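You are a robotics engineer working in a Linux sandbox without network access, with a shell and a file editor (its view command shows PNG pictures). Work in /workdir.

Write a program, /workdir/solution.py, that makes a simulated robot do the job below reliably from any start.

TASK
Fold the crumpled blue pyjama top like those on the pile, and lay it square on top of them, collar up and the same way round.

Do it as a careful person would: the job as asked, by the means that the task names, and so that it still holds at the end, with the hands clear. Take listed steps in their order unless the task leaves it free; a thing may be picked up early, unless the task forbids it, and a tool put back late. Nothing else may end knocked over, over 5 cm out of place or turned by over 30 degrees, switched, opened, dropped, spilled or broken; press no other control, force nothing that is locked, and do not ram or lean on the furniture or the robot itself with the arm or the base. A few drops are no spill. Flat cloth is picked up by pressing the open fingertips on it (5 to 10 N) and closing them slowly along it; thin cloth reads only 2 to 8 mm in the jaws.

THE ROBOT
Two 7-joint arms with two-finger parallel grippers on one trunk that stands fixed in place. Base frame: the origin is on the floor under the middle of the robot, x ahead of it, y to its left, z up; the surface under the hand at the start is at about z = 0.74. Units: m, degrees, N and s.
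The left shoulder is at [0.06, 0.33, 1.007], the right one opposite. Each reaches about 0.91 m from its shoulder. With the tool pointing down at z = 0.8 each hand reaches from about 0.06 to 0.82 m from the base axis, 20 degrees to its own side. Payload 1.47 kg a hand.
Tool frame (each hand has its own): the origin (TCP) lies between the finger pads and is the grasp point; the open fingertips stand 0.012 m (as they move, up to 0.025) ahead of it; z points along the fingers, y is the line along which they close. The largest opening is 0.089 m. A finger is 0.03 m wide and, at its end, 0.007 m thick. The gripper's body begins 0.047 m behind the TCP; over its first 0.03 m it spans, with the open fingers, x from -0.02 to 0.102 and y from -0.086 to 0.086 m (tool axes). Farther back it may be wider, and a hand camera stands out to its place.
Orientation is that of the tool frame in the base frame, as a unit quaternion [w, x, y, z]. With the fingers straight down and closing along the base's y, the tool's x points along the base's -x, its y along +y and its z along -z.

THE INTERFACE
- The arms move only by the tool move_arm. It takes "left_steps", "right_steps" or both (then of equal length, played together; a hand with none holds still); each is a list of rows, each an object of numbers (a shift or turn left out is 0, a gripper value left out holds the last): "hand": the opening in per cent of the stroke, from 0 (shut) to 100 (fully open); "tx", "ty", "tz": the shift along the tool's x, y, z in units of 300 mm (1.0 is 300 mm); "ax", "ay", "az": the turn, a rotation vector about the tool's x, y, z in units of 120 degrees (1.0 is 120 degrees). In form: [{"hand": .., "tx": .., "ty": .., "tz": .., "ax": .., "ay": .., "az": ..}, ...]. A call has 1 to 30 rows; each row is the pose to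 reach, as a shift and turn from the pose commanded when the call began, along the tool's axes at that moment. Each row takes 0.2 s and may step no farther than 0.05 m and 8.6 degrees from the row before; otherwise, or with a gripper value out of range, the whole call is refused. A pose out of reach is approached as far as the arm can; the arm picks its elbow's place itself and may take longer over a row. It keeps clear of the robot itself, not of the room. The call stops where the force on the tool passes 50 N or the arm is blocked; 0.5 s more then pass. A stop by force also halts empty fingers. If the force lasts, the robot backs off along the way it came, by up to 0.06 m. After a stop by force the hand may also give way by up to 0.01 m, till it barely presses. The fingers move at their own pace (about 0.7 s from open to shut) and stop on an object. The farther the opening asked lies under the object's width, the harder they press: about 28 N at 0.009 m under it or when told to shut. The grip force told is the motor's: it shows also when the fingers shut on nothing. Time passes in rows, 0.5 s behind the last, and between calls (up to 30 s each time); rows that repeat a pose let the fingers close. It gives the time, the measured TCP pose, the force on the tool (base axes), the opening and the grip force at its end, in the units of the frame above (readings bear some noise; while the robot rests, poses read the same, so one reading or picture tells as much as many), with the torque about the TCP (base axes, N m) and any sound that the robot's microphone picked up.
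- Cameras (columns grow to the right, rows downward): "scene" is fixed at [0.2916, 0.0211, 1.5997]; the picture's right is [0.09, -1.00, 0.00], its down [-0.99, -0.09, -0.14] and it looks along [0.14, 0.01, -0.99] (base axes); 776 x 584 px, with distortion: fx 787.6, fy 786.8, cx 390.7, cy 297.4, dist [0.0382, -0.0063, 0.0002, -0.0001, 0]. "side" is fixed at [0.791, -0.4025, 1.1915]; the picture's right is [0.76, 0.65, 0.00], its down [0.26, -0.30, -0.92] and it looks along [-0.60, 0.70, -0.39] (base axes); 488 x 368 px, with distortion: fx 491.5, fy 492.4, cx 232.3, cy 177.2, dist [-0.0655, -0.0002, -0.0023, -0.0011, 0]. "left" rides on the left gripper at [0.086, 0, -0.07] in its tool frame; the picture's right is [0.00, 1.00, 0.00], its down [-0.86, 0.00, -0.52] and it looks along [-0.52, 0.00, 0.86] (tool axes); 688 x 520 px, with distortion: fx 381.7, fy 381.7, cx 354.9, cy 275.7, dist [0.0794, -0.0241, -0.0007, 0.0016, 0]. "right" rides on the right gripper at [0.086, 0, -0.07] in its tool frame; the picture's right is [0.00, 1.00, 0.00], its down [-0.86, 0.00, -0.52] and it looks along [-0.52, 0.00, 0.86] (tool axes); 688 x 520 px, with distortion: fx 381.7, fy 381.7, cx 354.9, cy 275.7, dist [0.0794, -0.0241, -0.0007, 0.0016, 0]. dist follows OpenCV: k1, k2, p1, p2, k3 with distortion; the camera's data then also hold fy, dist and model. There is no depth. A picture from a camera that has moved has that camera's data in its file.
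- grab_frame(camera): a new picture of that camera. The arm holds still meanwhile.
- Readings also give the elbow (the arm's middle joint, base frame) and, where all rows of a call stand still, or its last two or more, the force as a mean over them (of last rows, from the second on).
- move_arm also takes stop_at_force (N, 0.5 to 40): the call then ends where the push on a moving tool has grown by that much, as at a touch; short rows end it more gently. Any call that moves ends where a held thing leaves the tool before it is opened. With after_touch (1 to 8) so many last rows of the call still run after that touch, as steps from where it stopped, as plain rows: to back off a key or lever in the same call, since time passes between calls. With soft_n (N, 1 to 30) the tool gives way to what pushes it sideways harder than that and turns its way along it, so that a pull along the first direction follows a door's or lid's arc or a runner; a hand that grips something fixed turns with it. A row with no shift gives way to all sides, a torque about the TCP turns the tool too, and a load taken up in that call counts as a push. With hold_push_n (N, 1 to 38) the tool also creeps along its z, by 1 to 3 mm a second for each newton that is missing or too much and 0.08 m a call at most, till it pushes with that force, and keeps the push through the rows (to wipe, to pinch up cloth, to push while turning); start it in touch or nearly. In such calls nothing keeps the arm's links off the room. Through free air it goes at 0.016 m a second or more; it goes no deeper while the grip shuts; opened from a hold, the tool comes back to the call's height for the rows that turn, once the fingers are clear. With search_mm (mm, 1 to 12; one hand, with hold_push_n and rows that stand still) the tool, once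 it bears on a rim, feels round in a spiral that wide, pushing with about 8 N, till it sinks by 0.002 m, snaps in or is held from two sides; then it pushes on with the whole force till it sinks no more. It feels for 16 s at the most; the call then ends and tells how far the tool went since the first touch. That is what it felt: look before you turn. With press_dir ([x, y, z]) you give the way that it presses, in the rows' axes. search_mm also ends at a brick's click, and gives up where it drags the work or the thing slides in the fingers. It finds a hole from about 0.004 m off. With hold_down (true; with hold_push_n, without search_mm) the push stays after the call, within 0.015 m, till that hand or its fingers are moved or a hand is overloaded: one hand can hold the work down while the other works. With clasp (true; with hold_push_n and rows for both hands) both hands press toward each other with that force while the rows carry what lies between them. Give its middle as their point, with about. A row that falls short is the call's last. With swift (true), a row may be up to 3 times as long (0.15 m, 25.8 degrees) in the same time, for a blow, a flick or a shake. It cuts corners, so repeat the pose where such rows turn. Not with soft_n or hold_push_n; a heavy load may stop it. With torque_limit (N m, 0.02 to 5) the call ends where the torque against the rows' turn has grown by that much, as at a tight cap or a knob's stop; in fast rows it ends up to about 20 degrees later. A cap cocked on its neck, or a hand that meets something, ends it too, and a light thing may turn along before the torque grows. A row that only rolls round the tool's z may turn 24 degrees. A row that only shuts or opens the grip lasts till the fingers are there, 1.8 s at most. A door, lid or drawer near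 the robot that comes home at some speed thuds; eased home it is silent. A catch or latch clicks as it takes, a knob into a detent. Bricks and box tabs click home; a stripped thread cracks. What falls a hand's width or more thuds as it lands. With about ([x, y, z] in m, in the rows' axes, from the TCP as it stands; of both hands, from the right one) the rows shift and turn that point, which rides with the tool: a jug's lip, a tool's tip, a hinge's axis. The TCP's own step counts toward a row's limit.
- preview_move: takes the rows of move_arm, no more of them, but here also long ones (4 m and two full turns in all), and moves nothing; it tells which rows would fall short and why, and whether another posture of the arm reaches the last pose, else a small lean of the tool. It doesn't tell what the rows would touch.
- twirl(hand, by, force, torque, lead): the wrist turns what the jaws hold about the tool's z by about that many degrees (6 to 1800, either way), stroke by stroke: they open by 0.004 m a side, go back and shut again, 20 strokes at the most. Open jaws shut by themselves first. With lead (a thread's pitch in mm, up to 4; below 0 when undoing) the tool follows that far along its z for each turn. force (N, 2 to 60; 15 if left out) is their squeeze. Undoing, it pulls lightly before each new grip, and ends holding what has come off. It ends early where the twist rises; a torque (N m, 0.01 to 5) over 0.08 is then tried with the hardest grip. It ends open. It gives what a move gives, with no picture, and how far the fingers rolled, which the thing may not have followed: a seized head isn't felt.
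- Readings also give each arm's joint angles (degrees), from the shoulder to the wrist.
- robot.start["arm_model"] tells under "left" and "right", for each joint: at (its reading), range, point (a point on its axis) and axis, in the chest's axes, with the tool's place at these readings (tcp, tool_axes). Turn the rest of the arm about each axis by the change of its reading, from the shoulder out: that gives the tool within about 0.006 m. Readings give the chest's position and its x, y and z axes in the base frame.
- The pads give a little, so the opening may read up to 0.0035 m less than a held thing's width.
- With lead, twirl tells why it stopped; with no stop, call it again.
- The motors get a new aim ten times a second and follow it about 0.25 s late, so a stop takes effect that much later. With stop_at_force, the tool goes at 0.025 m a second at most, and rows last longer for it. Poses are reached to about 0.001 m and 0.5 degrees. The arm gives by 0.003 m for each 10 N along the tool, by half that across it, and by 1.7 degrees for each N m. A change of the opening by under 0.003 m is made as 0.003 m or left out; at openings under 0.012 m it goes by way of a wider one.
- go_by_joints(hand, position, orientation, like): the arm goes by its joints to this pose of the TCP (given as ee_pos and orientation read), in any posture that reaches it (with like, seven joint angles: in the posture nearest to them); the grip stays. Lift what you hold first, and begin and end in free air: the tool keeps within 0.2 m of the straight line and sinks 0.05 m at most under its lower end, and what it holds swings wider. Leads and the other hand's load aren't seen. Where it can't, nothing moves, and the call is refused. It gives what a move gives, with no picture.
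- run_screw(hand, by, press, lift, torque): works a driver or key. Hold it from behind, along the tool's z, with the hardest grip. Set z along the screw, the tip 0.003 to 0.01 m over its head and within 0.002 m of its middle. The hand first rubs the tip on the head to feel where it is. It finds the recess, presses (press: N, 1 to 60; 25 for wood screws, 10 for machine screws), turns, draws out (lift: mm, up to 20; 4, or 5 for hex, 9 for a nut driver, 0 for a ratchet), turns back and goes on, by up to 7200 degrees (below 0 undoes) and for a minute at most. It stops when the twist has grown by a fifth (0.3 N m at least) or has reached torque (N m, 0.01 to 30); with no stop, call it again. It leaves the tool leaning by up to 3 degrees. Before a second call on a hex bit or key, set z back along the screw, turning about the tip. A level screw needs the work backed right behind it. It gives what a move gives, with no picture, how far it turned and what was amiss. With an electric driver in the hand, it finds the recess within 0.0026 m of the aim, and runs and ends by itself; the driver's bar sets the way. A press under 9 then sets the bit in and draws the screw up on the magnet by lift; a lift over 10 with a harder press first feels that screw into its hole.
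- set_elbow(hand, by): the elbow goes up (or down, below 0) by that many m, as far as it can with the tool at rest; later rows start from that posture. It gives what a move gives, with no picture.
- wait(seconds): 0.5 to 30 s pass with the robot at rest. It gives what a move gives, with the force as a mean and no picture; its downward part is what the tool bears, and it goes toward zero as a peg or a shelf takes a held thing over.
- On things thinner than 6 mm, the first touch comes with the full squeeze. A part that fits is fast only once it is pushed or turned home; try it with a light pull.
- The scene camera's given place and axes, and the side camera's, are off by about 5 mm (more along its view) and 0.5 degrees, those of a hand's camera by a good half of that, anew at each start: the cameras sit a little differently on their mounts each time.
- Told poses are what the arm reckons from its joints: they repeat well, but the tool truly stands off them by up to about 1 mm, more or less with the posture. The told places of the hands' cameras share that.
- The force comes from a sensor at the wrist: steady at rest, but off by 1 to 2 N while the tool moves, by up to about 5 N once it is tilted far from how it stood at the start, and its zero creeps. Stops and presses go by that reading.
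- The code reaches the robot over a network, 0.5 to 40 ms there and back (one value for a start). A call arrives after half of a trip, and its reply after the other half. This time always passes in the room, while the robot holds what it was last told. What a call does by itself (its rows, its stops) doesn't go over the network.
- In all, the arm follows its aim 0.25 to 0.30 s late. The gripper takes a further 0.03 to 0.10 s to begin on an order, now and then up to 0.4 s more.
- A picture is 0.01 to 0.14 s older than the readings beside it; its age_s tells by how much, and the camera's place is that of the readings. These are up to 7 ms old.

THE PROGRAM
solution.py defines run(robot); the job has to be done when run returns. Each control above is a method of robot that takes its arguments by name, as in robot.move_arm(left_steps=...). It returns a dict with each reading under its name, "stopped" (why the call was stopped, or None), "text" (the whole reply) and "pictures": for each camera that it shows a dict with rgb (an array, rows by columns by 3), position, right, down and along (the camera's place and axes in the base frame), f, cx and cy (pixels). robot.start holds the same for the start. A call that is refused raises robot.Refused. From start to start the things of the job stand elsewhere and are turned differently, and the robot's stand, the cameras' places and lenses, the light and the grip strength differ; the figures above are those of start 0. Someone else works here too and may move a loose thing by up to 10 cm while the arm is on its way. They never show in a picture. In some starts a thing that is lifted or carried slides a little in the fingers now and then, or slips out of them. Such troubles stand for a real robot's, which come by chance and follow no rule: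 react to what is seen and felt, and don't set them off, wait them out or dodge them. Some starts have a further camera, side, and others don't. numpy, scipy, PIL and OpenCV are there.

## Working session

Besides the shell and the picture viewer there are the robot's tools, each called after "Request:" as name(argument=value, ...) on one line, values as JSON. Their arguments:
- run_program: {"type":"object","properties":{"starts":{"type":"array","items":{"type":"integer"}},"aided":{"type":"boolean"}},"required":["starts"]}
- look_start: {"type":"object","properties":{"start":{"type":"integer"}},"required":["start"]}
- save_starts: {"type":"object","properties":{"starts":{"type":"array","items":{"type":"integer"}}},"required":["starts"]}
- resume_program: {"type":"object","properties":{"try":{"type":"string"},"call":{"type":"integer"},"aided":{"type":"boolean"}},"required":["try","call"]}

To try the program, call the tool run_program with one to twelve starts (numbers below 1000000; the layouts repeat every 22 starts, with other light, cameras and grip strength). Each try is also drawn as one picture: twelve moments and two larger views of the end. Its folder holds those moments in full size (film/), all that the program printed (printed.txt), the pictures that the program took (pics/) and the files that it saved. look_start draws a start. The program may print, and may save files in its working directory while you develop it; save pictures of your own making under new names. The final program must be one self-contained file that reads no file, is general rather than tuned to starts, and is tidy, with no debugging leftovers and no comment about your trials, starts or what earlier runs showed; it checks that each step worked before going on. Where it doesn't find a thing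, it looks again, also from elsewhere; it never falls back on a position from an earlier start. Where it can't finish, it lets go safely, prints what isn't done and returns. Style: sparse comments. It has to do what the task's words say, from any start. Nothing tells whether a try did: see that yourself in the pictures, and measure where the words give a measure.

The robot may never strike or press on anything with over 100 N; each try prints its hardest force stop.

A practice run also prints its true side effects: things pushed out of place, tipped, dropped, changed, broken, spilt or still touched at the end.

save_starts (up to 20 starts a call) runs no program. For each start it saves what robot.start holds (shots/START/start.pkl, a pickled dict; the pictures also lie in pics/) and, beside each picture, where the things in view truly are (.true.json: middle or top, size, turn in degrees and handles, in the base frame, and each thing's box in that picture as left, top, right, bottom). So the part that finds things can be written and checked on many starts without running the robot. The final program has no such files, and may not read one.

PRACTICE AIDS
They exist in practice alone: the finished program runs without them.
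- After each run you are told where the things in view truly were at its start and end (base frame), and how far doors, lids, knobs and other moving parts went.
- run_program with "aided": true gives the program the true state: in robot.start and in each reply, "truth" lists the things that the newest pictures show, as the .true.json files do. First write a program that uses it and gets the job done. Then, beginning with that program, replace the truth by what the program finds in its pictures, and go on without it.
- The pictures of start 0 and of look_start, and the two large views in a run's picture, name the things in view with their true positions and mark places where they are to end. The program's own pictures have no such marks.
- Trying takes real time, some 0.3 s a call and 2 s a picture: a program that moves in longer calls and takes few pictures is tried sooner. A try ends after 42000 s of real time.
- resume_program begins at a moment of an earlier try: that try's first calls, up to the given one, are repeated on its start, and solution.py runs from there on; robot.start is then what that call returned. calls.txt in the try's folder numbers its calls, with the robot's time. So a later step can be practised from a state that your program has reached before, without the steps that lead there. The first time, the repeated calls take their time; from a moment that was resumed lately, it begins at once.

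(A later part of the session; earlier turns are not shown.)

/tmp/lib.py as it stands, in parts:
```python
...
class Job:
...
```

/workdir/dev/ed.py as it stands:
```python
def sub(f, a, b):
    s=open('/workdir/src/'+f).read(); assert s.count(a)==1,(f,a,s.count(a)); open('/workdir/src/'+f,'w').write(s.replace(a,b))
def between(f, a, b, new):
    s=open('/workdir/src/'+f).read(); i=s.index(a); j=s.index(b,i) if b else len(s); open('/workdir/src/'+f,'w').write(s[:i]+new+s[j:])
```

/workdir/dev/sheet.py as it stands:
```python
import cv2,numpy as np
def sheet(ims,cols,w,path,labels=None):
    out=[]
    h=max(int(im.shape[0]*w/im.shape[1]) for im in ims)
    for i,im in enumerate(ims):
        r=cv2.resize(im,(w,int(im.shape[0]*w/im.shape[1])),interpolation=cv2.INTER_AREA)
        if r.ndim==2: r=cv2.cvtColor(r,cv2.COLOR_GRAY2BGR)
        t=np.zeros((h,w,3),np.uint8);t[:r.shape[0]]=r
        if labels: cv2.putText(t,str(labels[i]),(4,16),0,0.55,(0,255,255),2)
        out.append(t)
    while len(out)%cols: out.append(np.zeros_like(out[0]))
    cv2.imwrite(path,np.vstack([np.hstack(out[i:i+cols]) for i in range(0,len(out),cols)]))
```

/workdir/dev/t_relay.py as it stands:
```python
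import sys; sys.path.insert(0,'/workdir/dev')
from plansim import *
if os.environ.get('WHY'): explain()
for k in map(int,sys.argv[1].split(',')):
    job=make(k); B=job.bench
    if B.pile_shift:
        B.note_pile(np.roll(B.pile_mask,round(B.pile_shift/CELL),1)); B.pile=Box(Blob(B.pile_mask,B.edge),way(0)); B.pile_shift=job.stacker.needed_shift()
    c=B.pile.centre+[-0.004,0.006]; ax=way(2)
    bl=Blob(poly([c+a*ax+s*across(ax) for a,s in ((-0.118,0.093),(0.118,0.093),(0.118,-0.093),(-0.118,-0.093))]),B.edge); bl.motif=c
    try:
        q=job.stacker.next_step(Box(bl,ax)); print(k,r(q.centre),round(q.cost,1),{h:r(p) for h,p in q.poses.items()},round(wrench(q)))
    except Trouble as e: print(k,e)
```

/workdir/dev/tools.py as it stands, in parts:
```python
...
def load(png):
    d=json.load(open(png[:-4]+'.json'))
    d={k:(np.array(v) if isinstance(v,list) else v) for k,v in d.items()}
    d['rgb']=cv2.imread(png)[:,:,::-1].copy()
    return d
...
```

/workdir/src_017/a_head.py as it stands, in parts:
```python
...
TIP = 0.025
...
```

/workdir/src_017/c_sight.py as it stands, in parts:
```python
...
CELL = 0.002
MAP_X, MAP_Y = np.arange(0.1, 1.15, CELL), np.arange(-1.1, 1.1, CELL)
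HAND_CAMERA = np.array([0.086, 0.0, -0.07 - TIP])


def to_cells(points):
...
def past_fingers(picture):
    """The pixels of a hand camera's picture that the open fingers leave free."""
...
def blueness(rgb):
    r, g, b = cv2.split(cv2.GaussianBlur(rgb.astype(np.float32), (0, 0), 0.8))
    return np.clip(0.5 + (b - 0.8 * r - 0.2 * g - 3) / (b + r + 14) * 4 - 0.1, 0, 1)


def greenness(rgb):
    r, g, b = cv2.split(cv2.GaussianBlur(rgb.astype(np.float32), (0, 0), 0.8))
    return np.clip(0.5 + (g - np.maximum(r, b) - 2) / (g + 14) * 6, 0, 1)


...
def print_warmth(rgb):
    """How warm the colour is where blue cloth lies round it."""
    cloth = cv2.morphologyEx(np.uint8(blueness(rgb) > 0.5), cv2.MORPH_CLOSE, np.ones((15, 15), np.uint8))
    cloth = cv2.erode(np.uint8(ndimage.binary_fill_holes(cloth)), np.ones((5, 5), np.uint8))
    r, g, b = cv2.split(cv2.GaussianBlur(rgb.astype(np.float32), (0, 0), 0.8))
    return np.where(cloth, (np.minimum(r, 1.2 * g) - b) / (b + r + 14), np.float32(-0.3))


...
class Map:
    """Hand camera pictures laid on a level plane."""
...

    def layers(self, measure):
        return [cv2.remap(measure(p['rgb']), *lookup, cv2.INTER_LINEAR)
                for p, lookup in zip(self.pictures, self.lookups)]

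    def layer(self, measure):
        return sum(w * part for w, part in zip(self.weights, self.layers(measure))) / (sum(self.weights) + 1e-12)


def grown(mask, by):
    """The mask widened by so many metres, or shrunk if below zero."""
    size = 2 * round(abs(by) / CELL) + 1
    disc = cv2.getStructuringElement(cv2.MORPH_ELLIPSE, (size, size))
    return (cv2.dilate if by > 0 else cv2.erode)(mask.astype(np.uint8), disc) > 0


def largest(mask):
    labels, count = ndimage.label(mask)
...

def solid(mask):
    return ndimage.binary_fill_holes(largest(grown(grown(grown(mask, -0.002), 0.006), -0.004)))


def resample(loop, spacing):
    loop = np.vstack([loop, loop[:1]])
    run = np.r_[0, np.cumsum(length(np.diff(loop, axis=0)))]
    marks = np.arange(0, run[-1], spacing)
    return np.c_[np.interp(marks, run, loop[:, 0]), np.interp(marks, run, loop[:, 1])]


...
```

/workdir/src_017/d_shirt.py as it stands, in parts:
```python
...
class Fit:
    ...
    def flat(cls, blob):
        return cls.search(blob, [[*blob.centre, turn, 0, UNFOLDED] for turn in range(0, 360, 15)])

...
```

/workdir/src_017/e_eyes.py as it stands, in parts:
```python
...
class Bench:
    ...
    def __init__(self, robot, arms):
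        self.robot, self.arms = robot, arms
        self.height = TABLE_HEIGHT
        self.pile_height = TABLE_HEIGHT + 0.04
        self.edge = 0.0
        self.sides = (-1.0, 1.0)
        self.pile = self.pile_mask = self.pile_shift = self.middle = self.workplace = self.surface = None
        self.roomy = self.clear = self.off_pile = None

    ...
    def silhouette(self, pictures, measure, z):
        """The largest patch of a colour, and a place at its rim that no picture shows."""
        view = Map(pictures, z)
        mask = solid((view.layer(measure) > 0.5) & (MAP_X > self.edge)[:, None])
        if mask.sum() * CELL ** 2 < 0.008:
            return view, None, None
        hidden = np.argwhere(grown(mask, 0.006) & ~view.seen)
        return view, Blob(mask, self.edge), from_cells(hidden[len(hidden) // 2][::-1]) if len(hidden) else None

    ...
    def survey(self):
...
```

```bash
cd /workdir; cat dev/tools.py | head -40; cat > dev/t_seg2.py <<'E'
import sys;sys.path.insert(0,'/workdir/dev')
from tools import *
exec(''.join(open(f'/workdir/src/{n}.py').read() for n in ('a_head','b_arms','c_sight')))
ims=[]
for r in sys.argv[1].split(','):
    fs=sorted(f for f in glob.glob(f'runs/{r}/pics/*.png') if ('left' in f or 'right' in f) and '000_' not in f)[:4]
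    for f in fs:
        im=cv2.imread(f); rgb=im[:,:,::-1].copy()
        for m,c in ((blueness(rgb)>0.5,(0,0,255)),(greenness(rgb)>0.5,(255,0,255))):
            cv2.drawContours(im,cv2.findContours(m.astype(np.uint8),cv2.RETR_LIST,cv2.CHAIN_APPROX_NONE)[0],-1,c,1)
        ims.append(im)
sheet(ims,4,460,'view/a.png')
E
python dev/t_seg2.py 017_start54,017_start55,017_start53
```

```text
import cv2,json,numpy as np,pickle,glob,os
from sheet import sheet
def load(png):
    d=json.load(open(png[:-4]+'.json'))
    d={k:(np.array(v) if isinstance(v,list) else v) for k,v in d.items()}
    d['rgb']=cv2.imread(png)[:,:,::-1].copy()
    return d
def project(pic,P):
    d=np.asarray(P,float)-pic['position']
    z=np.maximum(d@pic['along'],1e-3);x=d@pic['right']/z;y=d@pic['down']/z
    k1,k2,p1,p2,k3=pic.get('dist',np.zeros(5))
    r2=np.minimum(x*x+y*y,2.0);f=1+k1*r2+k2*r2**2+k3*r2**3
    return np.stack([pic['cx']+pic['f']*(x*f+2*p1*x*y+p2*(r2+2*x*x)),pic['cy']+pic.get('fy',pic['f'])*(y*f+p1*(r2+2*y*y)+2*p2*x*y)],-1)
def top(pic,x0,x1,y0,y1,res=0.002,z=0.74,grid=True):
    xs=np.arange(x1,x0,-res);ys=np.arange(y1,y0,-res)
    X,Y=np.meshgrid(xs,ys,indexing='ij')
    uv=project(pic,np.stack([X,Y,np.full_like(X,z)],-1)).astype(np.float32)
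    im=cv2.remap(pic['rgb'],uv[...,0],uv[...,1],cv2.INTER_CUBIC)[:,:,::-1].copy()
    if grid:
        for x in np.arange(np.ceil(x0*10)/10,x1,0.1):
            r=int(round((x1-x)/res));cv2.putText(im,f'{x:.1f}',(0,r),0,0.4,(255,255,255),1)
            for y in np.arange(np.ceil(y0*10)/10,y1,0.1):
                cv2.drawMarker(im,(int(round((y1-y)/res)),r),(255,255,255),0,5)
        for y in np.arange(np.ceil(y0*10)/10,y1,0.1):
            cv2.putText(im,f'{y:.1f}',(int((y1-y)/res)-10,12),0,0.4,(255,255,255),1)
    return im
```

View /workdir/view/a.png

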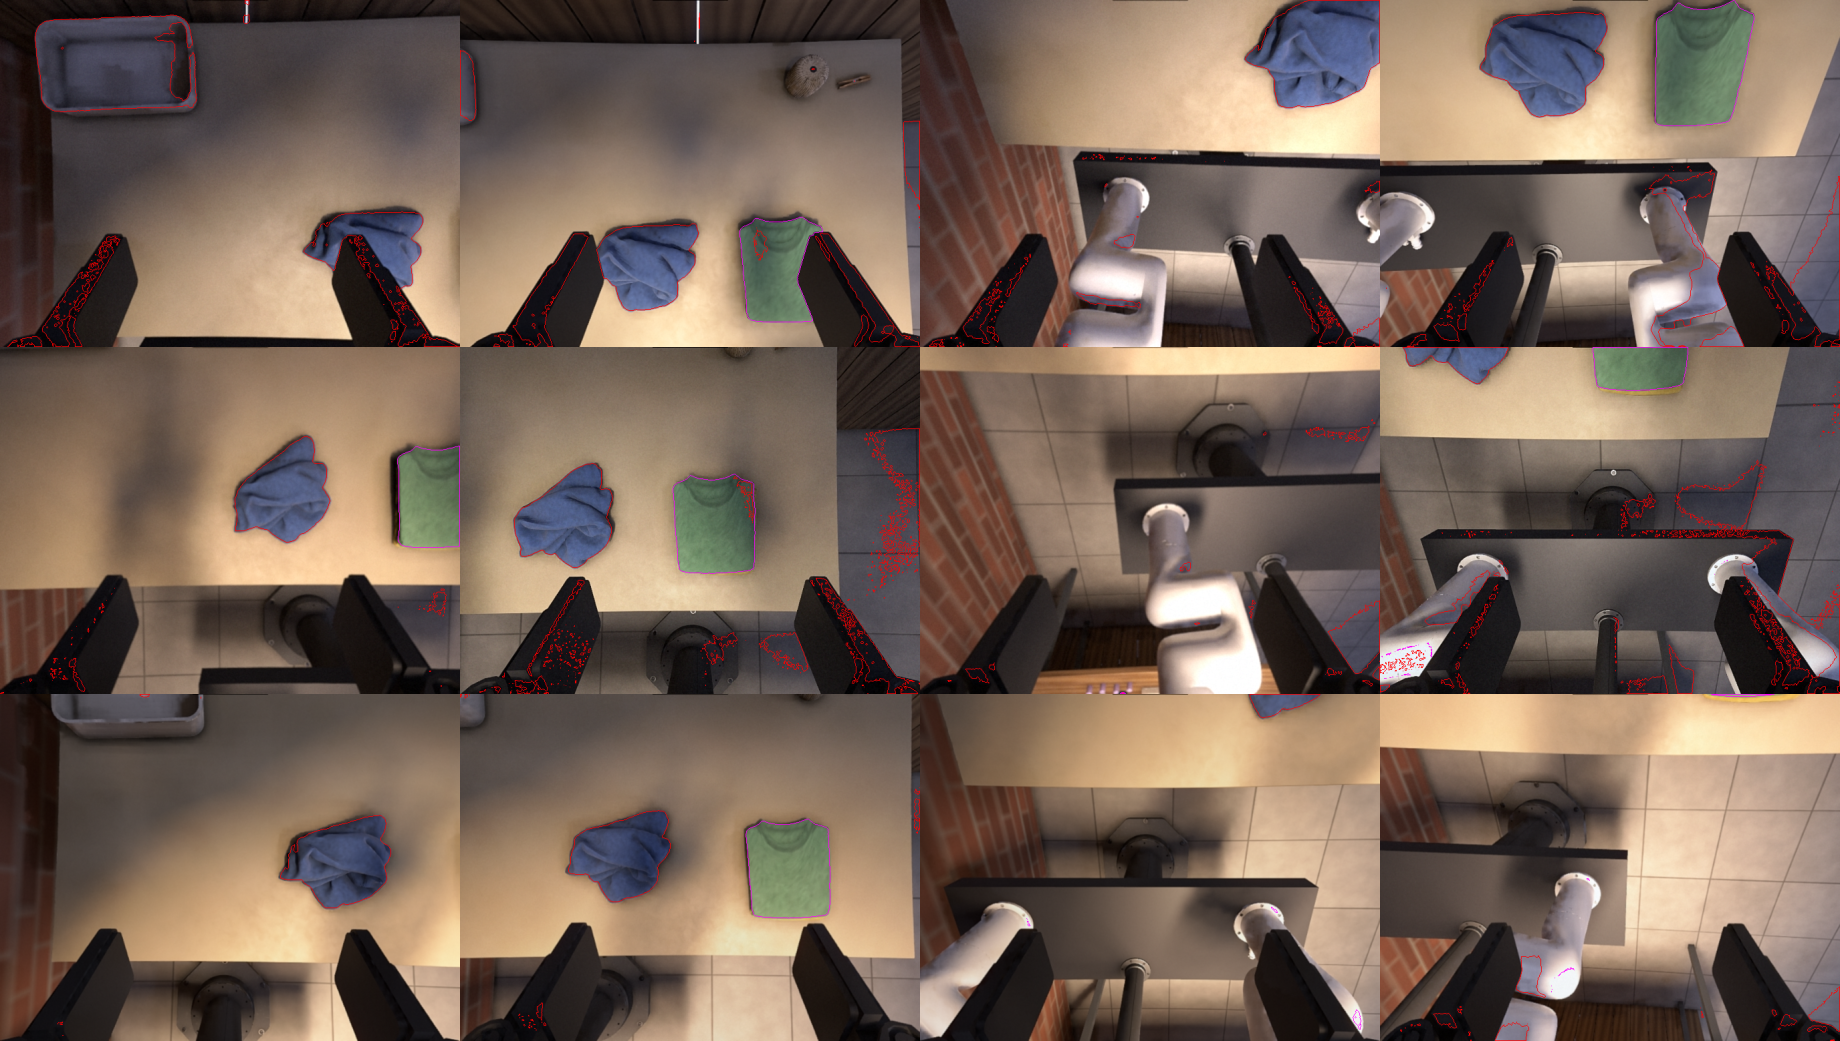

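Request:
save_starts(starts=[900,901,902,903,904,905,906,907,908,909,910,911,912,913,914,915,916,917,918,919])

```text
shots/900: start.pkl, pics/000_scene.true.json, pics/000_right.true.json, pics/000_left.true.json, pics/000_side.true.json
shots/901: start.pkl, pics/000_scene.true.json, pics/000_right.true.json, pics/000_left.true.json, pics/000_side.true.json
shots/902: start.pkl, pics/000_scene.true.json, pics/000_right.true.json, pics/000_left.true.json, pics/000_side.true.json
shots/903: start.pkl, pics/000_scene.true.json, pics/000_right.true.json, pics/000_left.true.json, pics/000_side.true.json
shots/904: start.pkl, pics/000_scene.true.json, pics/000_right.true.json, pics/000_left.true.json, pics/000_side.true.json
shots/905: start.pkl, pics/000_scene.true.json, pics/000_right.true.json, pics/000_left.true.json, pics/000_side.true.json
shots/906: start.pkl, pics/000_scene.true.json, pics/000_right.true.json, pics/000_left.true.json, pics/000_side.true.json
shots/907: start.pkl, pics/000_scene.true.json, pics/000_right.true.json, pics/000_left.true.json, pics/000_side.true.json
shots/908: start.pkl, pics/000_scene.true.json, pics/000_right.true.json, pics/000_left.true.json, pics/000_side.true.json
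shots/909: start.pkl, pics/000_scene.true.json, pics/000_right.true.json, pics/000_left.true.json, pics/000_side.true.json
shots/910: start.pkl, pics/000_scene.true.json, pics/000_right.true.json, pics/000_left.true.json, pics/000_side.true.json
shots/911: start.pkl, pics/000_scene.true.json, pics/000_right.true.json, pics/000_left.true.json, pics/000_side.true.json
shots/912: start.pkl, pics/000_scene.true.json, pics/000_right.true.json, pics/000_left.true.json, pics/000_side.true.json
shots/913: start.pkl, pics/000_scene.true.json, pics/000_right.true.json, pics/000_left.true.json, pics/000_side.true.json
shots/914: start.pkl, pics/000_scene.true.json, pics/000_right.true.json, pics/000_left.true.json, pics/000_side.true.json
shots/915: start.pkl, pics/000_scene.true.json, pics/000_right.true.json, pics/000_left.true.json, pics/000_side.true.json
shots/916: start.pkl, pics/000_scene.true.json, pics/000_right.true.json, pics/000_left.true.json, pics/000_side.true.json
shots/917: start.pkl, pics/000_scene.true.json, pics/000_right.true.json, pics/000_left.true.json, pics/000_side.true.json
shots/918: start.pkl, pics/000_scene.true.json, pics/000_right.true.json, pics/000_left.true.json, pics/000_side.true.json
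shots/919: start.pkl, pics/000_scene.true.json, pics/000_right.true.json, pics/000_left.true.json, pics/000_side.true.json
```

Request:
save_starts(starts=[920,921,922,923,924,925,926,927,928,929,930,931,932,933,934,935,936,937,938,939])

```text
shots/920: start.pkl, pics/000_scene.true.json, pics/000_right.true.json, pics/000_left.true.json, pics/000_side.true.json
shots/921: start.pkl, pics/000_scene.true.json, pics/000_right.true.json, pics/000_left.true.json, pics/000_side.true.json
shots/922: start.pkl, pics/000_scene.true.json, pics/000_right.true.json, pics/000_left.true.json, pics/000_side.true.json
shots/923: start.pkl, pics/000_scene.true.json, pics/000_right.true.json, pics/000_left.true.json, pics/000_side.true.json
shots/924: start.pkl, pics/000_scene.true.json, pics/000_right.true.json, pics/000_left.true.json, pics/000_side.true.json
shots/925: start.pkl, pics/000_scene.true.json, pics/000_right.true.json, pics/000_left.true.json, pics/000_side.true.json
shots/926: start.pkl, pics/000_scene.true.json, pics/000_right.true.json, pics/000_left.true.json, pics/000_side.true.json
shots/927: start.pkl, pics/000_scene.true.json, pics/000_right.true.json, pics/000_left.true.json, pics/000_side.true.json
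shots/928: start.pkl, pics/000_scene.true.json, pics/000_right.true.json, pics/000_left.true.json, pics/000_side.true.json
shots/929: start.pkl, pics/000_scene.true.json, pics/000_right.true.json, pics/000_left.true.json, pics/000_side.true.json
shots/930: start.pkl, pics/000_scene.true.json, pics/000_right.true.json, pics/000_left.true.json, pics/000_side.true.json
shots/931: start.pkl, pics/000_scene.true.json, pics/000_right.true.json, pics/000_left.true.json, pics/000_side.true.json
shots/932: start.pkl, pics/000_scene.true.json, pics/000_right.true.json, pics/000_left.true.json, pics/000_side.true.json
shots/933: start.pkl, pics/000_scene.true.json, pics/000_right.true.json, pics/000_left.true.json, pics/000_side.true.json
shots/934: start.pkl, pics/000_scene.true.json, pics/000_right.true.json, pics/000_left.true.json, pics/000_side.true.json
shots/935: start.pkl, pics/000_scene.true.json, pics/000_right.true.json, pics/000_left.true.json, pics/000_side.true.json
shots/936: start.pkl, pics/000_scene.true.json, pics/000_right.true.json, pics/000_left.true.json, pics/000_side.true.json
shots/937: start.pkl, pics/000_scene.true.json, pics/000_right.true.json, pics/000_left.true.json, pics/000_side.true.json
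shots/938: start.pkl, pics/000_scene.true.json, pics/000_right.true.json, pics/000_left.true.json, pics/000_side.true.json
shots/939: start.pkl, pics/000_scene.true.json, pics/000_right.true.json, pics/000_left.true.json, pics/000_side.true.json
```

```bash
cd /workdir; cat shots/900/pics/000_left.true.json | head -c 900; echo; cat > dev/t_col.py <<'E'
import sys;sys.path.insert(0,'/workdir/dev')
from tools import *
exec(''.join(open(f'/workdir/src/{n}.py').read() for n in ('a_head','b_arms','c_sight')))
def feat(rgb):
    r, g, b = cv2.split(cv2.GaussianBlur(rgb.astype(np.float32), (0, 0), 0.8))
    return (b - 0.8 * r - 0.2 * g - 3) / (b + r + 14), (b-g)/(b+g+14),(g - np.maximum(r, b) - 2) / (g + 14)
rows=[]
for d in sorted(glob.glob('shots/*')):
    for cam in ('left','right','scene'):
        f=f'{d}/pics/000_{cam}.png'
        p=load(f); T=json.load(open(f[:-4]+'.true.json'))
        T=T if isinstance(T,list) else T.get('things',T)
        F=feat(p['rgb']); out={}
        for t in T:
            l,tp,r,b=map(int,t['box']); 
            if r-l<30 or b-tp<30: continue
            free=past_fingers(p) if cam!='scene' else np.ones(F[0].shape,np.uint8)
            sel=np.zeros_like(free); sel[max(tp,0):b,max(l,0):r]=1; sel=(sel&free)>0
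            if 'blue' in t['name']:
                m=sel&(F[0]>0.025)
                if m.sum()>3000: out['blue']=np.percentile(F[0][m],[5,25,50])
            elif 'basket' in t['name'] and sel.sum()>1000: out['basket']=np.percentile(F[0][sel],[50,90,99])
            elif 'green' in t['name']:
                m=sel&(F[2]>0)
                if m.sum()>3000: out['green']=np.percentile(F[0][m],[50,90,99]); out['gg']=np.percentile(F[2][m],[5,25,50])
        rows.append((d,cam,out))
for k in ('blue','basket','green','gg'):
    for cams in (('left','right'),('scene',)):
        v=np.array([o[k] for d,c,o in rows if k in o and c in cams])
        if len(v): print(k,cams,len(v),'min',v.min(0).round(3),'p10',np.percentile(v,10,0).round(3),'med',np.median(v,0).round(3),'max',v.max(0).round(3))
print([(d,c,o['blue'].round(2)) for d,c,o in sorted((r for r in rows if 'blue' in r[2] and r[1]!='scene'),key=lambda r:r[2]['blue'][2])[:5]])
E
python dev/t_col.py
```

```text
{"time_s": 0.0, "things": [{"name": "blue pyjama top", "centre": [0.449, -0.112, 0.766], "corners": [[0.544, -0.208, 0.747], [0.487, -0.004, 0.748], [0.339, -0.072, 0.745], [0.383, -0.189, 0.771]], "top_z": 0.813, "own_corners": [[0.466, -0.12, 0.741], [0.434, -0.061, 0.741], [0.414, -0.024, 0.745], [0.512, -0.189, 0.741]], "lies_open": 0.24, "neck": [0.453, 0.002, 0.741], "box": [68, 81, 324, 290]}, {"name": "folded green pyjama top", "centre": [0.451, -0.515, 0.771], "size": [0.189, 0.229, 0.021], "yaw": -89.0, "tilt": 0, "foot_top_z": [0.761, 0.782]}, {"name": "folded yellow pyjama top", "centre": [0.45, -0.523, 0.75], "size": [0.189, 0.229, 0.021], "yaw": -91.0, "tilt": 0, "foot_top_z": [0.738, 0.762]}]}Traceback (most recent call last):
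  File "/workdir/dev/t_col.py", line 15, in <module>
    l,tp,r,b=map(int,t['box']);
                     ~^^^^^^^
KeyError: 'box'
```

```bash
cd /workdir; sed -i "s/            l,tp,r,b=map(int,t\['box'\]); /            if 'box' not in t: continue\n            l,tp,r,b=map(int,t['box'])/" dev/t_col.py; python dev/t_col.py
```

```text
blue ('left', 'right') 123 min [0.035 0.06  0.08 ] p10 [0.067 0.111 0.133] med [0.095 0.142 0.167] max [0.158 0.216 0.243]
blue ('scene',) 62 min [0.066 0.113 0.134] p10 [0.084 0.133 0.154] med [0.108 0.164 0.188] max [0.153 0.224 0.249]
green ('left', 'right') 63 min [-0.143 -0.136 -0.131] p10 [-0.115 -0.103 -0.096] med [-0.08  -0.064 -0.051] max [-0.038  0.026  0.048]
green ('scene',) 57 min [-0.125 -0.109 -0.098] p10 [-0.112 -0.098 -0.089] med [-0.077 -0.064 -0.053] max [-0.008  0.005  0.033]
gg ('left', 'right') 63 min [0.028 0.054 0.066] p10 [0.068 0.094 0.101] med [0.102 0.125 0.135] max [0.159 0.174 0.181]
gg ('scene',) 57 min [0.007 0.087 0.096] p10 [0.062 0.099 0.106] med [0.107 0.132 0.14 ] max [0.147 0.167 0.176]
[('shots/900', 'left', array([0.04, 0.06, 0.08])), ('shots/7', 'left', array([0.04, 0.07, 0.09])), ('shots/12', 'right', array([0.04, 0.07, 0.09])), ('shots/12', 'left', array([0.06, 0.09, 0.12])), ('shots/5', 'left', array([0.05, 0.09, 0.12]))]
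```

```bash
cd /workdir; cat > dev/t_col2.py <<'E'
import sys;sys.path.insert(0,'/workdir/dev')
from tools import *
exec(''.join(open(f'/workdir/src/{n}.py').read() for n in ('a_head','b_arms','c_sight')))
def feat(rgb):
    r, g, b = cv2.split(cv2.GaussianBlur(rgb.astype(np.float32), (0, 0), 0.8))
    return (b - 0.8 * r - 0.2 * g - 3) / (b + r + 14),(b - r) / (b + r + 14), (g-r)/(g+r+14)
fs=['shots/900/pics/000_left.png','shots/7/pics/000_left.png','shots/12/pics/000_right.png','runs/017_start54/pics/008_left.png','runs/017_start54/pics/009_right.png','runs/017_start55/pics/009_right.png']
ims=[]
for f in fs:
    if not os.path.exists(f): print(f); continue
    p=load(f); F=feat(p['rgb'])
    ims.append(p['rgb'][:,:,::-1].copy())
    ims.append(cv2.applyColorMap(np.uint8(np.clip((F[0]+0.1)/0.4,0,1)*255),cv2.COLORMAP_JET))
    ims.append(cv2.applyColorMap(np.uint8(np.clip((F[2]+0.1)/0.4,0,1)*255),cv2.COLORMAP_JET))
sheet(ims,6,310,'view/a.png')
E
python dev/t_col2.py
```

```text
(no output)
```

View /workdir/view/a.png

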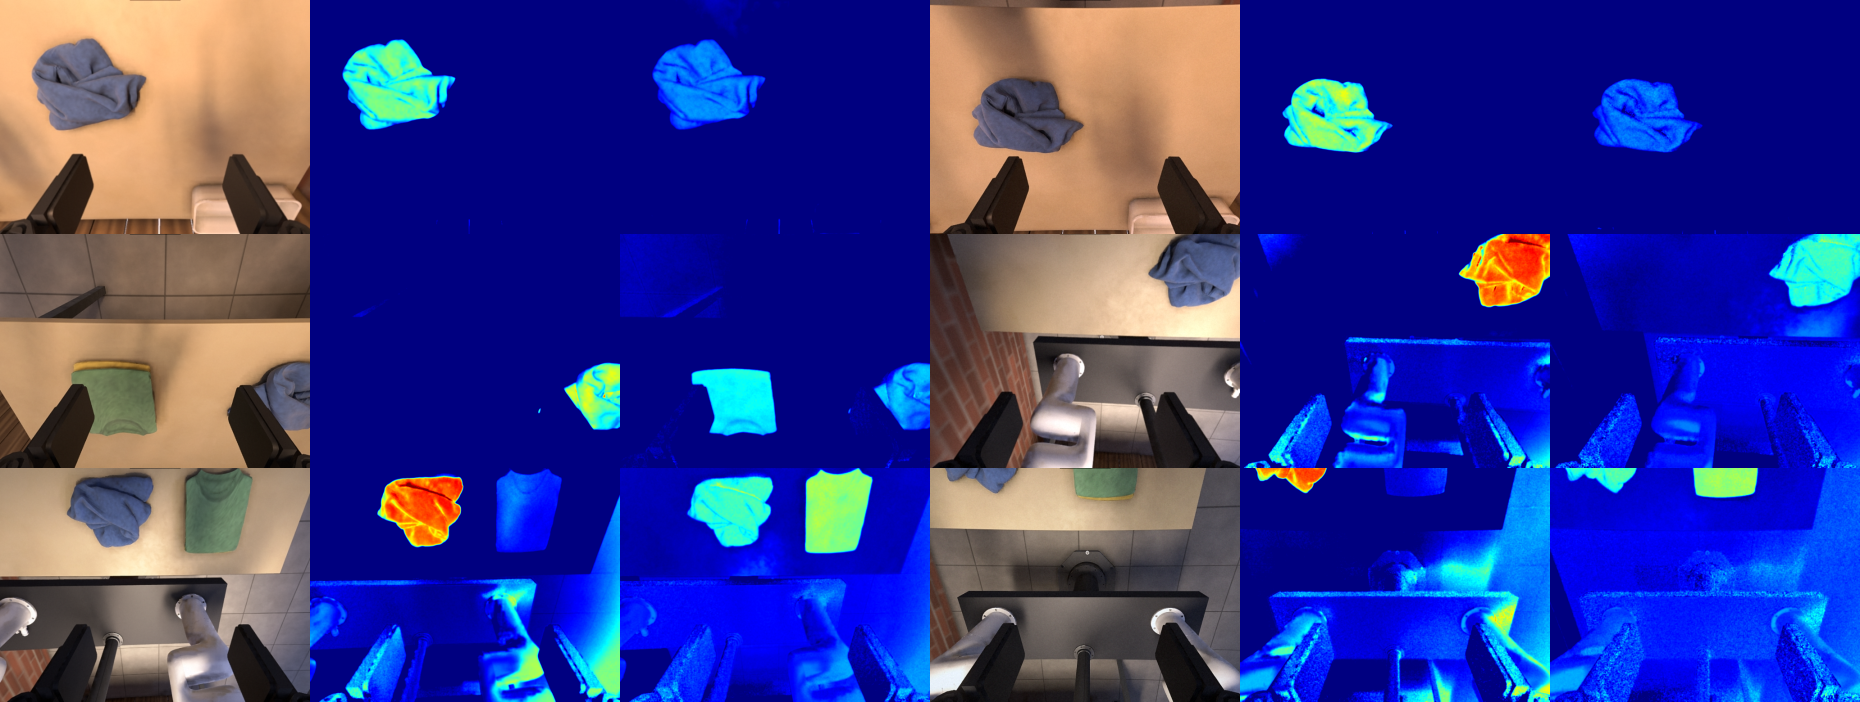

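```bash
cd /workdir; cat dev/ed.py; cat > /tmp/e1.py <<'E'
import sys; sys.path.insert(0,'/workdir/dev')
from ed import *
f='/workdir/src/c_sight.py'
sub(f,"    return np.clip(0.5 + (b - 0.8 * r - 0.2 * g - 3) / (b + r + 14) * 4 - 0.1, 0, 1)","    return (b - 0.8 * r - 0.2 * g - 3) / (b + r + 14) - 0.025")
sub(f,"    return np.clip(0.5 + (g - np.maximum(r, b) - 2) / (g + 14) * 6, 0, 1)","    return 0.75 * (g - np.maximum(r, b) - 2) / (g + 14)")
sub(f,"np.uint8(blueness(rgb) > 0.5)","np.uint8(blueness(rgb) > 0)")
sub(f,"""/ (sum(self.weights) + 1e-12)

""","""/ (sum(self.weights) + 1e-12)

    def patch(self, measure, allowed):
        \"\"\"The patch round the place that has most of a colour; where the light is of that colour too, more is asked.\"\"\"
        strength = ndimage.uniform_filter(np.where(allowed & self.seen, self.layer(measure), -0.1), 25)
        least = max(0.0, strength.max() - COLOUR_RANGE)
        mask = allowed & (self.layer(lambda rgb: np.clip(measure(rgb) - least, -0.1, 0.1)) > 0)
        labels = ndimage.label(grown(grown(grown(mask, -0.002), 0.006), -0.004))[0]
        return ndimage.binary_fill_holes(labels == max(1, labels.flat[np.argmax(strength)]))

""")
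sub(f,"""HAND_CAMERA = np.array([0.086, 0.0, -0.07 - TIP])
""","""HAND_CAMERA = np.array([0.086, 0.0, -0.07 - TIP])
COLOUR_RANGE = 0.16
""")
between(f,"def solid(mask):","def resample(","")
sub(f,"""    def layers(self, measure):
        return [cv2.remap(measure(p['rgb']), *lookup, cv2.INTER_LINEAR)
                for p, lookup in zip(self.pictures, self.lookups)]

    def layer(self, measure):
        return sum(w * part for w, part in zip(self.weights, self.layers(measure))) / (sum(self.weights) + 1e-12)
""","""    def layer(self, measure):
        parts = (weight * cv2.remap(measure(picture['rgb']), *lookup, cv2.INTER_LINEAR)
                 for picture, lookup, weight in zip(self.pictures, self.lookups, self.weights))
        return sum(parts) / (sum(self.weights) + 1e-12)
""")
E
python /tmp/e1.py; grep -n "solid\|layers(\|greenness\|blueness" src/*.py dev/debug.py dev/mock.py dev/plansim.py dev/t_relay.py; sed -n 92,108p src/c_sight.py; cat dev/plansim.py
```

```text
def sub(f, a, b):
    s=open('/workdir/src/'+f).read(); assert s.count(a)==1,(f,a,s.count(a)); open('/workdir/src/'+f,'w').write(s.replace(a,b))
def between(f, a, b, new):
    s=open('/workdir/src/'+f).read(); i=s.index(a); j=s.index(b,i) if b else len(s); open('/workdir/src/'+f,'w').write(s[:i]+new+s[j:])
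src/c_sight.py:54:def blueness(rgb):
src/c_sight.py:59:def greenness(rgb):
src/c_sight.py:65:    return np.maximum(blueness(rgb), greenness(rgb))
src/c_sight.py:70:    cloth = cv2.morphologyEx(np.uint8(blueness(rgb) > 0.5), cv2.MORPH_CLOSE, np.ones((15, 15), np.uint8))
src/c_sight.py:97:    def layers(self, measure):
src/c_sight.py:102:        return sum(w * part for w, part in zip(self.weights, self.layers(measure))) / (sum(self.weights) + 1e-12)
src/c_sight.py:117:def solid(mask):
src/e_eyes.py:43:        mask = solid((view.layer(measure) > 0.5) & (MAP_X > self.edge)[:, None])
src/e_eyes.py:67:        view, heap = self.find(pictures, blueness, self.height + 0.01, 'blue top')
src/e_eyes.py:68:        view, green = self.find(view.pictures, greenness, self.pile_height, 'pile')
src/e_eyes.py:163:        view, green = self.find(self.close_views(near, self.pile_height), greenness, self.pile_height, 'pile')
src/e_eyes.py:175:        view, blob = self.find(pictures, blueness, z, 'blue top')
src/e_eyes.py:183:        green = solid(Map(view.pictures, self.pile_height).layer(greenness) > 0.5)
src/e_eyes.py:195:        green = Map(view.pictures, self.pile_height).layer(greenness) > 0.5
src/i_stack.py:89:        colour = either_top if self.on_pile(self.bench.middle) else greenness
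            steep = (picture['position'][2] - z) / length(plane - picture['position'])
            self.lookups.append(lookup)
            self.weights.append(cv2.remap(past_fingers(picture), *lookup, cv2.INTER_NEAREST) * steep ** 12)
        self.seen = sum(self.weights) > 0

    def layers(self, measure):
        return [cv2.remap(measure(p['rgb']), *lookup, cv2.INTER_LINEAR)
                for p, lookup in zip(self.pictures, self.lookups)]

    def layer(self, measure):
        return sum(w * part for w, part in zip(self.weights, self.layers(measure))) / (sum(self.weights) + 1e-12)


def grown(mask, by):
    """The mask widened by so many metres, or shrunk if below zero."""
    size = 2 * round(abs(by) / CELL) + 1
    disc = cv2.getStructuringElement(cv2.MORPH_ELLIPSE, (size, size))
"""Planner-only run: ideal outcomes of each hold, exact plans for every step."""
import sys,pickle,time,json,os
os.environ['OMP_NUM_THREADS']='1';os.environ['OPENBLAS_NUM_THREADS']='1'
sys.path.insert(0,'/tmp')
from lib import *
cv2.setNumThreads(1)
PILES=[(.45,-.315),(.55,-.065),(.5,-.365),(.4,-.365),(.55,-.315),(.55,-.265),(.5,-.365),(.6,-.215),(.5,-.365),(.6,-.665),(.4,-.365),(.6,-.065),(.7,-.115),(.4,-.365),(.6,-.115),(.55,-.415),(.6,-.365),(.55,-.315),(.55,-.315),(.5,-.265),(.45,-.515),(.55,-.615)]
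X,Y=np.meshgrid(MAP_X,MAP_Y,indexing='ij'); P=np.stack([X,Y],-1)
class R:
    start=pickle.load(open('/workdir/shots/0/start.pkl','rb'))
def poly(p):
    m=np.zeros(X.shape,np.uint8); cv2.fillPoly(m,[np.int32(np.round(to_cells(p)*16))],1,shift=4); return m>0
def make(k):
    job=Job(R); b=job.bench; px,py=PILES[k]; AW=float(os.environ.get("AW",0))
    b.edge=px-0.197; b.pile_height=0.781; b.sides=(py-0.275,min(py+1.025,0.8))
    b.surface=(X<b.edge+0.7)&(Y>b.sides[0])&(Y<b.sides[1])&~((X>b.edge+0.5)&(Y>py+0.68))|(X<b.edge+0.02)
    b.roomy=signed_distance(b.surface)
    for h,s in zip(HANDS,b.sides[::-1]): job.arms.elbow_room[h]=max(ELBOW_ROOM,SIDE[h]*(s-job.arms.shoulder[h][1]))
    m=(abs(X-px)<0.106)&(abs(Y-py+AW)<0.087); b.note_pile(m); b.pile=Box(Blob(m,b.edge),way(0)); b.pile_shift=job.stacker.needed_shift()
    return job
def blob_of(job,c,t,front,kind,tuck=0.045):
    own=turned(P-c,-t); d=pattern_distance(own)<0
    if kind=='C': d=(d|(pattern_distance(mirrored(own,way(90),0.1))<0))&(own[...,1]<0.1)
    if kind=='H': d&=abs(own[...,0])+0.15*(own[...,1]-0.113)<0.241-tuck
    b=Blob(d&(X>job.bench.edge),job.bench.edge)
    if front and kind!='C': b.motif=c+turned(MOTIF,t)
    return b
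def pose_after(job,plan,hang,c0):
    t=[heading(plan.onward)-heading(h.upward) for h in (hang,hang.flipped())]
    return t
def r(v): return np.round(v,2).tolist()
def folds(job,c,t,say):
    b=blob_of(job,c,t,False,'S'); fit=Fit.flat(b); hw=(job.bench.fold_size()[1]+TAPER)/2; out=[]
    for side in (1,-1):
        origin,upper=fit.place(np.c_[side*hw,[HEM_LINE,COLLAR_LINE]]); normal=-side*across(unit(upper-origin))
        spots=job.folder.flap_spots(fit,origin,normal,0.02); p=job.hands.plan_fold(spots,origin+SIDE_BULGE*normal,normal,0.015)
        out.append(f'side {p.cost:.1f}' if p and p.cost<10 else 'side ONE '+str([q and round(q.cost,1) for q in (job.hands.plan_fold([s],origin,normal,0.015) for s in spots)]))
    ax=way(fit.turn+90); crease=fit.place([0,-0.002]); p=job.folder.plan_half(fit.place([0,HEM_LINE]),ax,0.161,crease)
    if not p: return out+['NO HALF']
    k=p.keys['left']; pull=(k[0][:2]-k[1][:2])@ax if len(k)==7 else 0
    out.append(f'half {p.cost:.1f} pull {pull:.2f}')
    m=crease-pull*ax; bl=Blob(poly([m+a*ax+s*across(ax) for a,s in ((-0.007,0.09),(0.217,0.09),(0.217,-0.09),(-0.007,-0.09))]),job.bench.edge)
    bx=Box(bl,ax); B=job.bench
    if B.pile_shift and B.lane_strain(bx.corners())<3:
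        out.append(f'fetch {B.pile_shift:.2f}'); B.note_pile(np.roll(B.pile_mask,round(B.pile_shift/CELL),1)); B.pile=Box(Blob(B.pile_mask,B.edge),way(0)); B.pile_shift=job.stacker.needed_shift()
    try: q=job.stacker.next_step(bx); out.append(f'carry {r(q.centre)} {q.cost:.1f}')
    except Trouble: out.append('NO CARRY')
    return out
def run(k,front,noise=0.0,seed=0,say=print):
    rng=np.random.default_rng(seed); job=make(k); sp=job.spreader; b=job.bench; o=Outlook(job.arms,b,job.hands)
    c=b.workplace; strip=Blob(poly(c+turned(STRIP,60)),b.edge); p=sp.plan_pair(o,strip,strip.ends())
    t=heading(p.onward)-90; c=np.mean([e[:2] for e in p.ends.values()],0)-0.1*p.onward; kind='C'; txt=[f'L{k} f{front} C{r(c)}@{t+90:.0f}']
    job.hands.released=[e[:2] for e in p.ends.values()]
    for n in range(8):
        c=c+rng.normal(0,0.012*noise,2); t+=rng.normal(0,3*noise)
        names,p=sp.next_move(blob_of(job,c,t,front,kind),job.folder.foldable); sp.moves.append(names)
        if names=='fold': say(' '.join(txt),'|',*folds(job,c,t,say),flush=True); return
        if names not in HOLDS: txt.append('UNTANGLE'); break
        own={h:turned(s.point-c,-t) for h,s in p.spots.items()}; e={h:v[:2] for h,v in p.ends.items()}
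        up=HOLDS[names].upward; flip=np.sign(across(up)@(own['left']-own['right']))!=np.sign(across(p.onward)@(e['left']-e['right']))
        m=np.array([-1 if flip else 1,1]); t=heading(p.onward)-heading(up*m); c=(e['left']+e['right'])/2-turned(held_points(names).mean(0)*m,t)
        front^=int(flip); kind='H' if names==HEM else 'C' if names==CUFFS else 'S'; job.hands.released=list(e.values())
        txt.append(f"-{p.cost:.0f}-> {kind}{'fu' if front else 'dn'}{r(c)}@{wrap(t+90):.0f}")
    say(' '.join(txt),'| FAILED',flush=True)
WHY=collections.Counter()
def explain():
    inner=Hands.plan_move; feas=Hands.feasible
    def fe(self,poses,keys):
        ok=feas(self,poses,keys)
        if not ok:
            over={h:shifted(p,z=0.11) for h,p in poses.items()}; rows=self.arms.trace({h:[p,*keys[h]] for h,p in poses.items()},over); n=len(next(iter(rows.values())))
            for h,p in rows.items():
                sp,mg,_=self.arms.extension(h,p); yaw=abs(p[:,3]-self.arms.bearing(h,p))
                for name,bad in (('span',sp>=0.638),('cramp',mg<=0),('yaw',yaw>=YAW_RANGE)):
                    if bad.any(): WHY[f'{h[0]} {name} z{p[bad][0,2]:.1f}']+=1
                if not self.over_pile(p): WHY[h[0]+' pile']+=1
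            idle={h:self.arms.parked(h) for h in HANDS if h not in poses}
            if self.arms.clearance({**idle,**rows})<=0.012:
                i=int(np.argmin([self.arms.clearance({**idle,**{h:p[i:i+1] for h,p in rows.items()}}) for i in range(n)])); WHY[f'clash {i/n:.1f}']+=1
        return ok
    def pm(self,spots,places,turn,drag,depths,*a):
        WHY.clear(); p=inner(self,spots,places,turn,drag,depths,*a)
        if WHY or p: print('     try',{h[0]:(r(s.point),r(places[h])) for h,s in spots.items()},f'turn {turn:.0f} drag {heading(drag):.0f}',p and round(float(p.cost),1),dict(WHY))
        return p
    Hands.plan_move=pm; Hands.feasible=fe
    ph=Spreader.plan_hold
    def hold(self,o,fit,names):
        p=ph(self,o,fit,names); print('  hold',names,p and round(float(p.cost),1)); return p
    Spreader.plan_hold=hold
if __name__=='__main__':
    if os.environ.get('WHY'): explain()
    for k in map(int,sys.argv[1].split(',')):
        for front in (0,1): run(k,front,float(sys.argv[2]) if len(sys.argv)>2 else 0,int(sys.argv[3]) if len(sys.argv)>3 else 0)Traceback (most recent call last):
  File "/tmp/e1.py", line 4, in <module>
    sub(f,"    return np.clip(0.5 + (b - 0.8 * r - 0.2 * g - 3) / (b + r + 14) * 4 - 0.1, 0, 1)","    return (b - 0.8 * r - 0.2 * g - 3) / (b + r + 14) - 0.025")
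    ~~~^^^^^^^^^^^^^^^^^^^^^^^^^^^^^^^^^^^^^^^^^^^^^^^^^^^^^^^^^^^^^^^^^^^^^^^^^^^^^^^^^^^^^^^^^^^^^^^^^^^^^^^^^^^^^^^^^^^^^^^^^^^^^^^^^^^^^^^^^^^^^^^^^^^^^^^^^^
  File "/workdir/dev/ed.py", line 2, in sub
    s=open('/workdir/src/'+f).read(); assert s.count(a)==1,(f,a,s.count(a)); open('/workdir/src/'+f,'w').write(s.replace(a,b))
      ~~~~^^^^^^^^^^^^^^^^^^^
FileNotFoundError: [Errno 2] No such file or directory: '/workdir/src//workdir/src/c_sight.py'
```

```bash
cd /workdir; sed -i "s#f='/workdir/src/c_sight.py'#f='c_sight.py'#" /tmp/e1.py; cat >> /tmp/e1.py <<'E'
sub(f,"def patch(self, measure, allowed):","def patch(self, measure, table, brink):")
sub(f,"""        \"\"\"The patch round the place that has most of a colour; where the light is of that colour too, more is asked.\"\"\"
        strength = ndimage.uniform_filter(np.where(allowed & self.seen, self.layer(measure), -0.1), 25)
""","""        \"\"\"The patch round the place on the table that has most of a colour, which the light may share.\"\"\"
        beyond = (MAP_X > brink)[:, None]
        strength = ndimage.uniform_filter(np.where(table & beyond & self.seen, self.layer(measure), -0.1), 25)
""")
sub(f,"mask = allowed & (self.layer","mask = beyond & (self.layer")
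sub(f,"""        return ndimage.binary_fill_holes(labels == max(1, labels.flat[np.argmax(strength)]))""","""        return ndimage.binary_fill_holes((labels == labels.flat[np.argmax(strength)]) & (labels > 0))""")
f='e_eyes.py'
sub(f,"mask = solid((view.layer(measure) > 0.5) & (MAP_X > self.edge)[:, None])","mask = view.patch(measure, self.surface, self.edge)")
sub(f,'"""The largest patch of a colour, and','"""The patch of a colour, and')
sub(f,"green = solid(Map(view.pictures, self.pile_height).layer(greenness) > 0.5)","green = Map(view.pictures, self.pile_height).patch(greenness, self.surface, self.edge)")
sub(f,"Map(view.pictures, self.pile_height).layer(greenness) > 0.5","Map(view.pictures, self.pile_height).layer(greenness) > 0")
sub(f,"""self.middle = self.workplace = self.surface = None
        self.roomy = self.clear = self.off_pile = None""","""self.middle = self.workplace = None
        self.surface = np.ones((len(MAP_X), len(MAP_Y)), bool)
        self.roomy = self.clear = self.off_pile = None""")
E
python /tmp/e1.py; cat > dev/t_survey.py <<'E'
import sys,os;sys.path.insert(0,'/workdir/dev');sys.path.insert(0,'/tmp')
os.environ['OMP_NUM_THREADS']='1'
from tools import load,sheet,glob,pickle
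from lib import *
class R: start=pickle.load(open('/workdir/shots/0/start.pkl','rb'))
ims=[]
for d in sorted(sum((glob.glob('runs/'+g) for g in sys.argv[1].split(',')),[])):
    fs=sorted(f for f in glob.glob(f'{d}/pics/*.png') if ('left' in f or 'right' in f) and '000_' not in f)
    if len(fs)<4: continue
    it=iter(fs); job=Job(R); b=job.bench
    b.overview=lambda *a: [load(next(it)),load(next(it))]
    job.arms.unwind=lambda *a:None; b.feel_table=lambda h:globals().update(HEAP=h); b.feel_pile=lambda c:None
    job.arms.pose=lambda h:np.zeros(6)
    try: b.survey()
    except Exception as e: print(d,'ERR',repr(e)); continue
    v=Map([load(f) for f in fs[:4]],0.74)
    im=np.dstack([v.layer(lambda c:c[...,k].astype(np.float32)) for k in (2,1,0)]).astype(np.uint8)
    for m,c in ((b.clear<0,(0,255,255)),(HEAP.mask,(0,0,255)),(b.pile_mask,(255,0,255))):
        cv2.drawContours(im,cv2.findContours(m.astype(np.uint8),cv2.RETR_LIST,cv2.CHAIN_APPROX_NONE)[0],-1,c,3)
    im=im[::-1,::-1].copy(); cv2.putText(im,d[5:],(20,50),0,1.5,(255,255,255),3); ims.append(im)
    print(d[5:],'edge',round(b.edge,3),'sides',b.sides.round(2),'heap',HEAP.centre.round(2),round(HEAP.area,3),'pile',round(b.pile_mask.sum()*CELL**2,4),'work',b.workplace.round(2))
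sheet(ims,5,380,'view/a.png')
E
./build.sh /tmp/lib.py; python dev/t_survey.py '017_*,016_*,015_*,008_*,011_*'
```

```text
015_start15 edge 0.351 sides [-0.7   0.59] heap [ 0.58 -0.02] 0.032 pile 0.0364 work [0.55 0.  ]
015_start16 edge 0.397 sides [-0.63  0.64] heap [0.57 0.02] 0.032 pile 0.0339 work [0.6 0. ]
015_start2 edge 0.301 sides [-0.64  0.64] heap [ 0.52 -0.08] 0.033 pile 0.0368 work [0.5 0. ]
015_start20 edge 0.253 sides [-0.79  0.5 ] heap [ 0.45 -0.11] 0.033 pile 0.0363 work [0.5 0. ]
015_start21 edge 0.351 sides [-0.89  0.39] heap [ 0.58 -0.22] 0.033 pile 0.0364 work [0.55 0.  ]
015_start4 edge 0.349 sides [-0.6   0.69] heap [0.52 0.08] 0.033 pile 0.0365 work [0.55 0.01]
016_start12 edge 0.505 sides [-0.4   0.88] heap [0.69 0.29] 0.033 pile 0.035 work [0.71 0.21]
016_start16 edge 0.397 sides [-0.63  0.64] heap [0.57 0.02] 0.032 pile 0.0339 work [0.6 0. ]
016_start20 edge 0.255 sides [-0.8  0.5] heap [ 0.45 -0.11] 0.033 pile 0.0366 work [0.5 0. ]
016_start21 edge 0.353 sides [-0.89  0.39] heap [ 0.58 -0.22] 0.033 pile 0.0364 work [0.55 0.  ]
016_start3 edge 0.199 sides [-0.64  0.64] heap [0.4  0.04] 0.031 pile 0.0367 work [0.5 0. ]
016_start4 edge 0.351 sides [-0.6   0.69] heap [0.52 0.08] 0.033 pile 0.0364 work [0.55 0.01]
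017_start44 edge 0.253 sides [-0.59  0.71] heap [0.49 0.06] 0.034 pile 0.0352 work [0.5  0.02]
017_start45 edge 0.351 sides [-0.34  0.94] heap [0.62 0.3 ] 0.032 pile 0.0348 work [0.55 0.26]
017_start51 edge 0.403 sides [-0.49  0.8 ] heap [0.62 0.19] 0.032 pile 0.0348 work [0.6  0.12]
017_start53 edge 0.401 sides [-0.94  0.35] heap [ 0.64 -0.3 ] 0.031 pile 0.0353 work [0.6 0. ]
017_start54 edge 0.199 sides [-0.65  0.64] heap [ 0.41 -0.06] 0.033 pile 0.0366 work [0.5 0. ]
017_start55 edge 0.401 sides [-0.34  0.9 ] heap [0.61 0.26] 0.033 pile 0.036 work [0.6  0.25]
```

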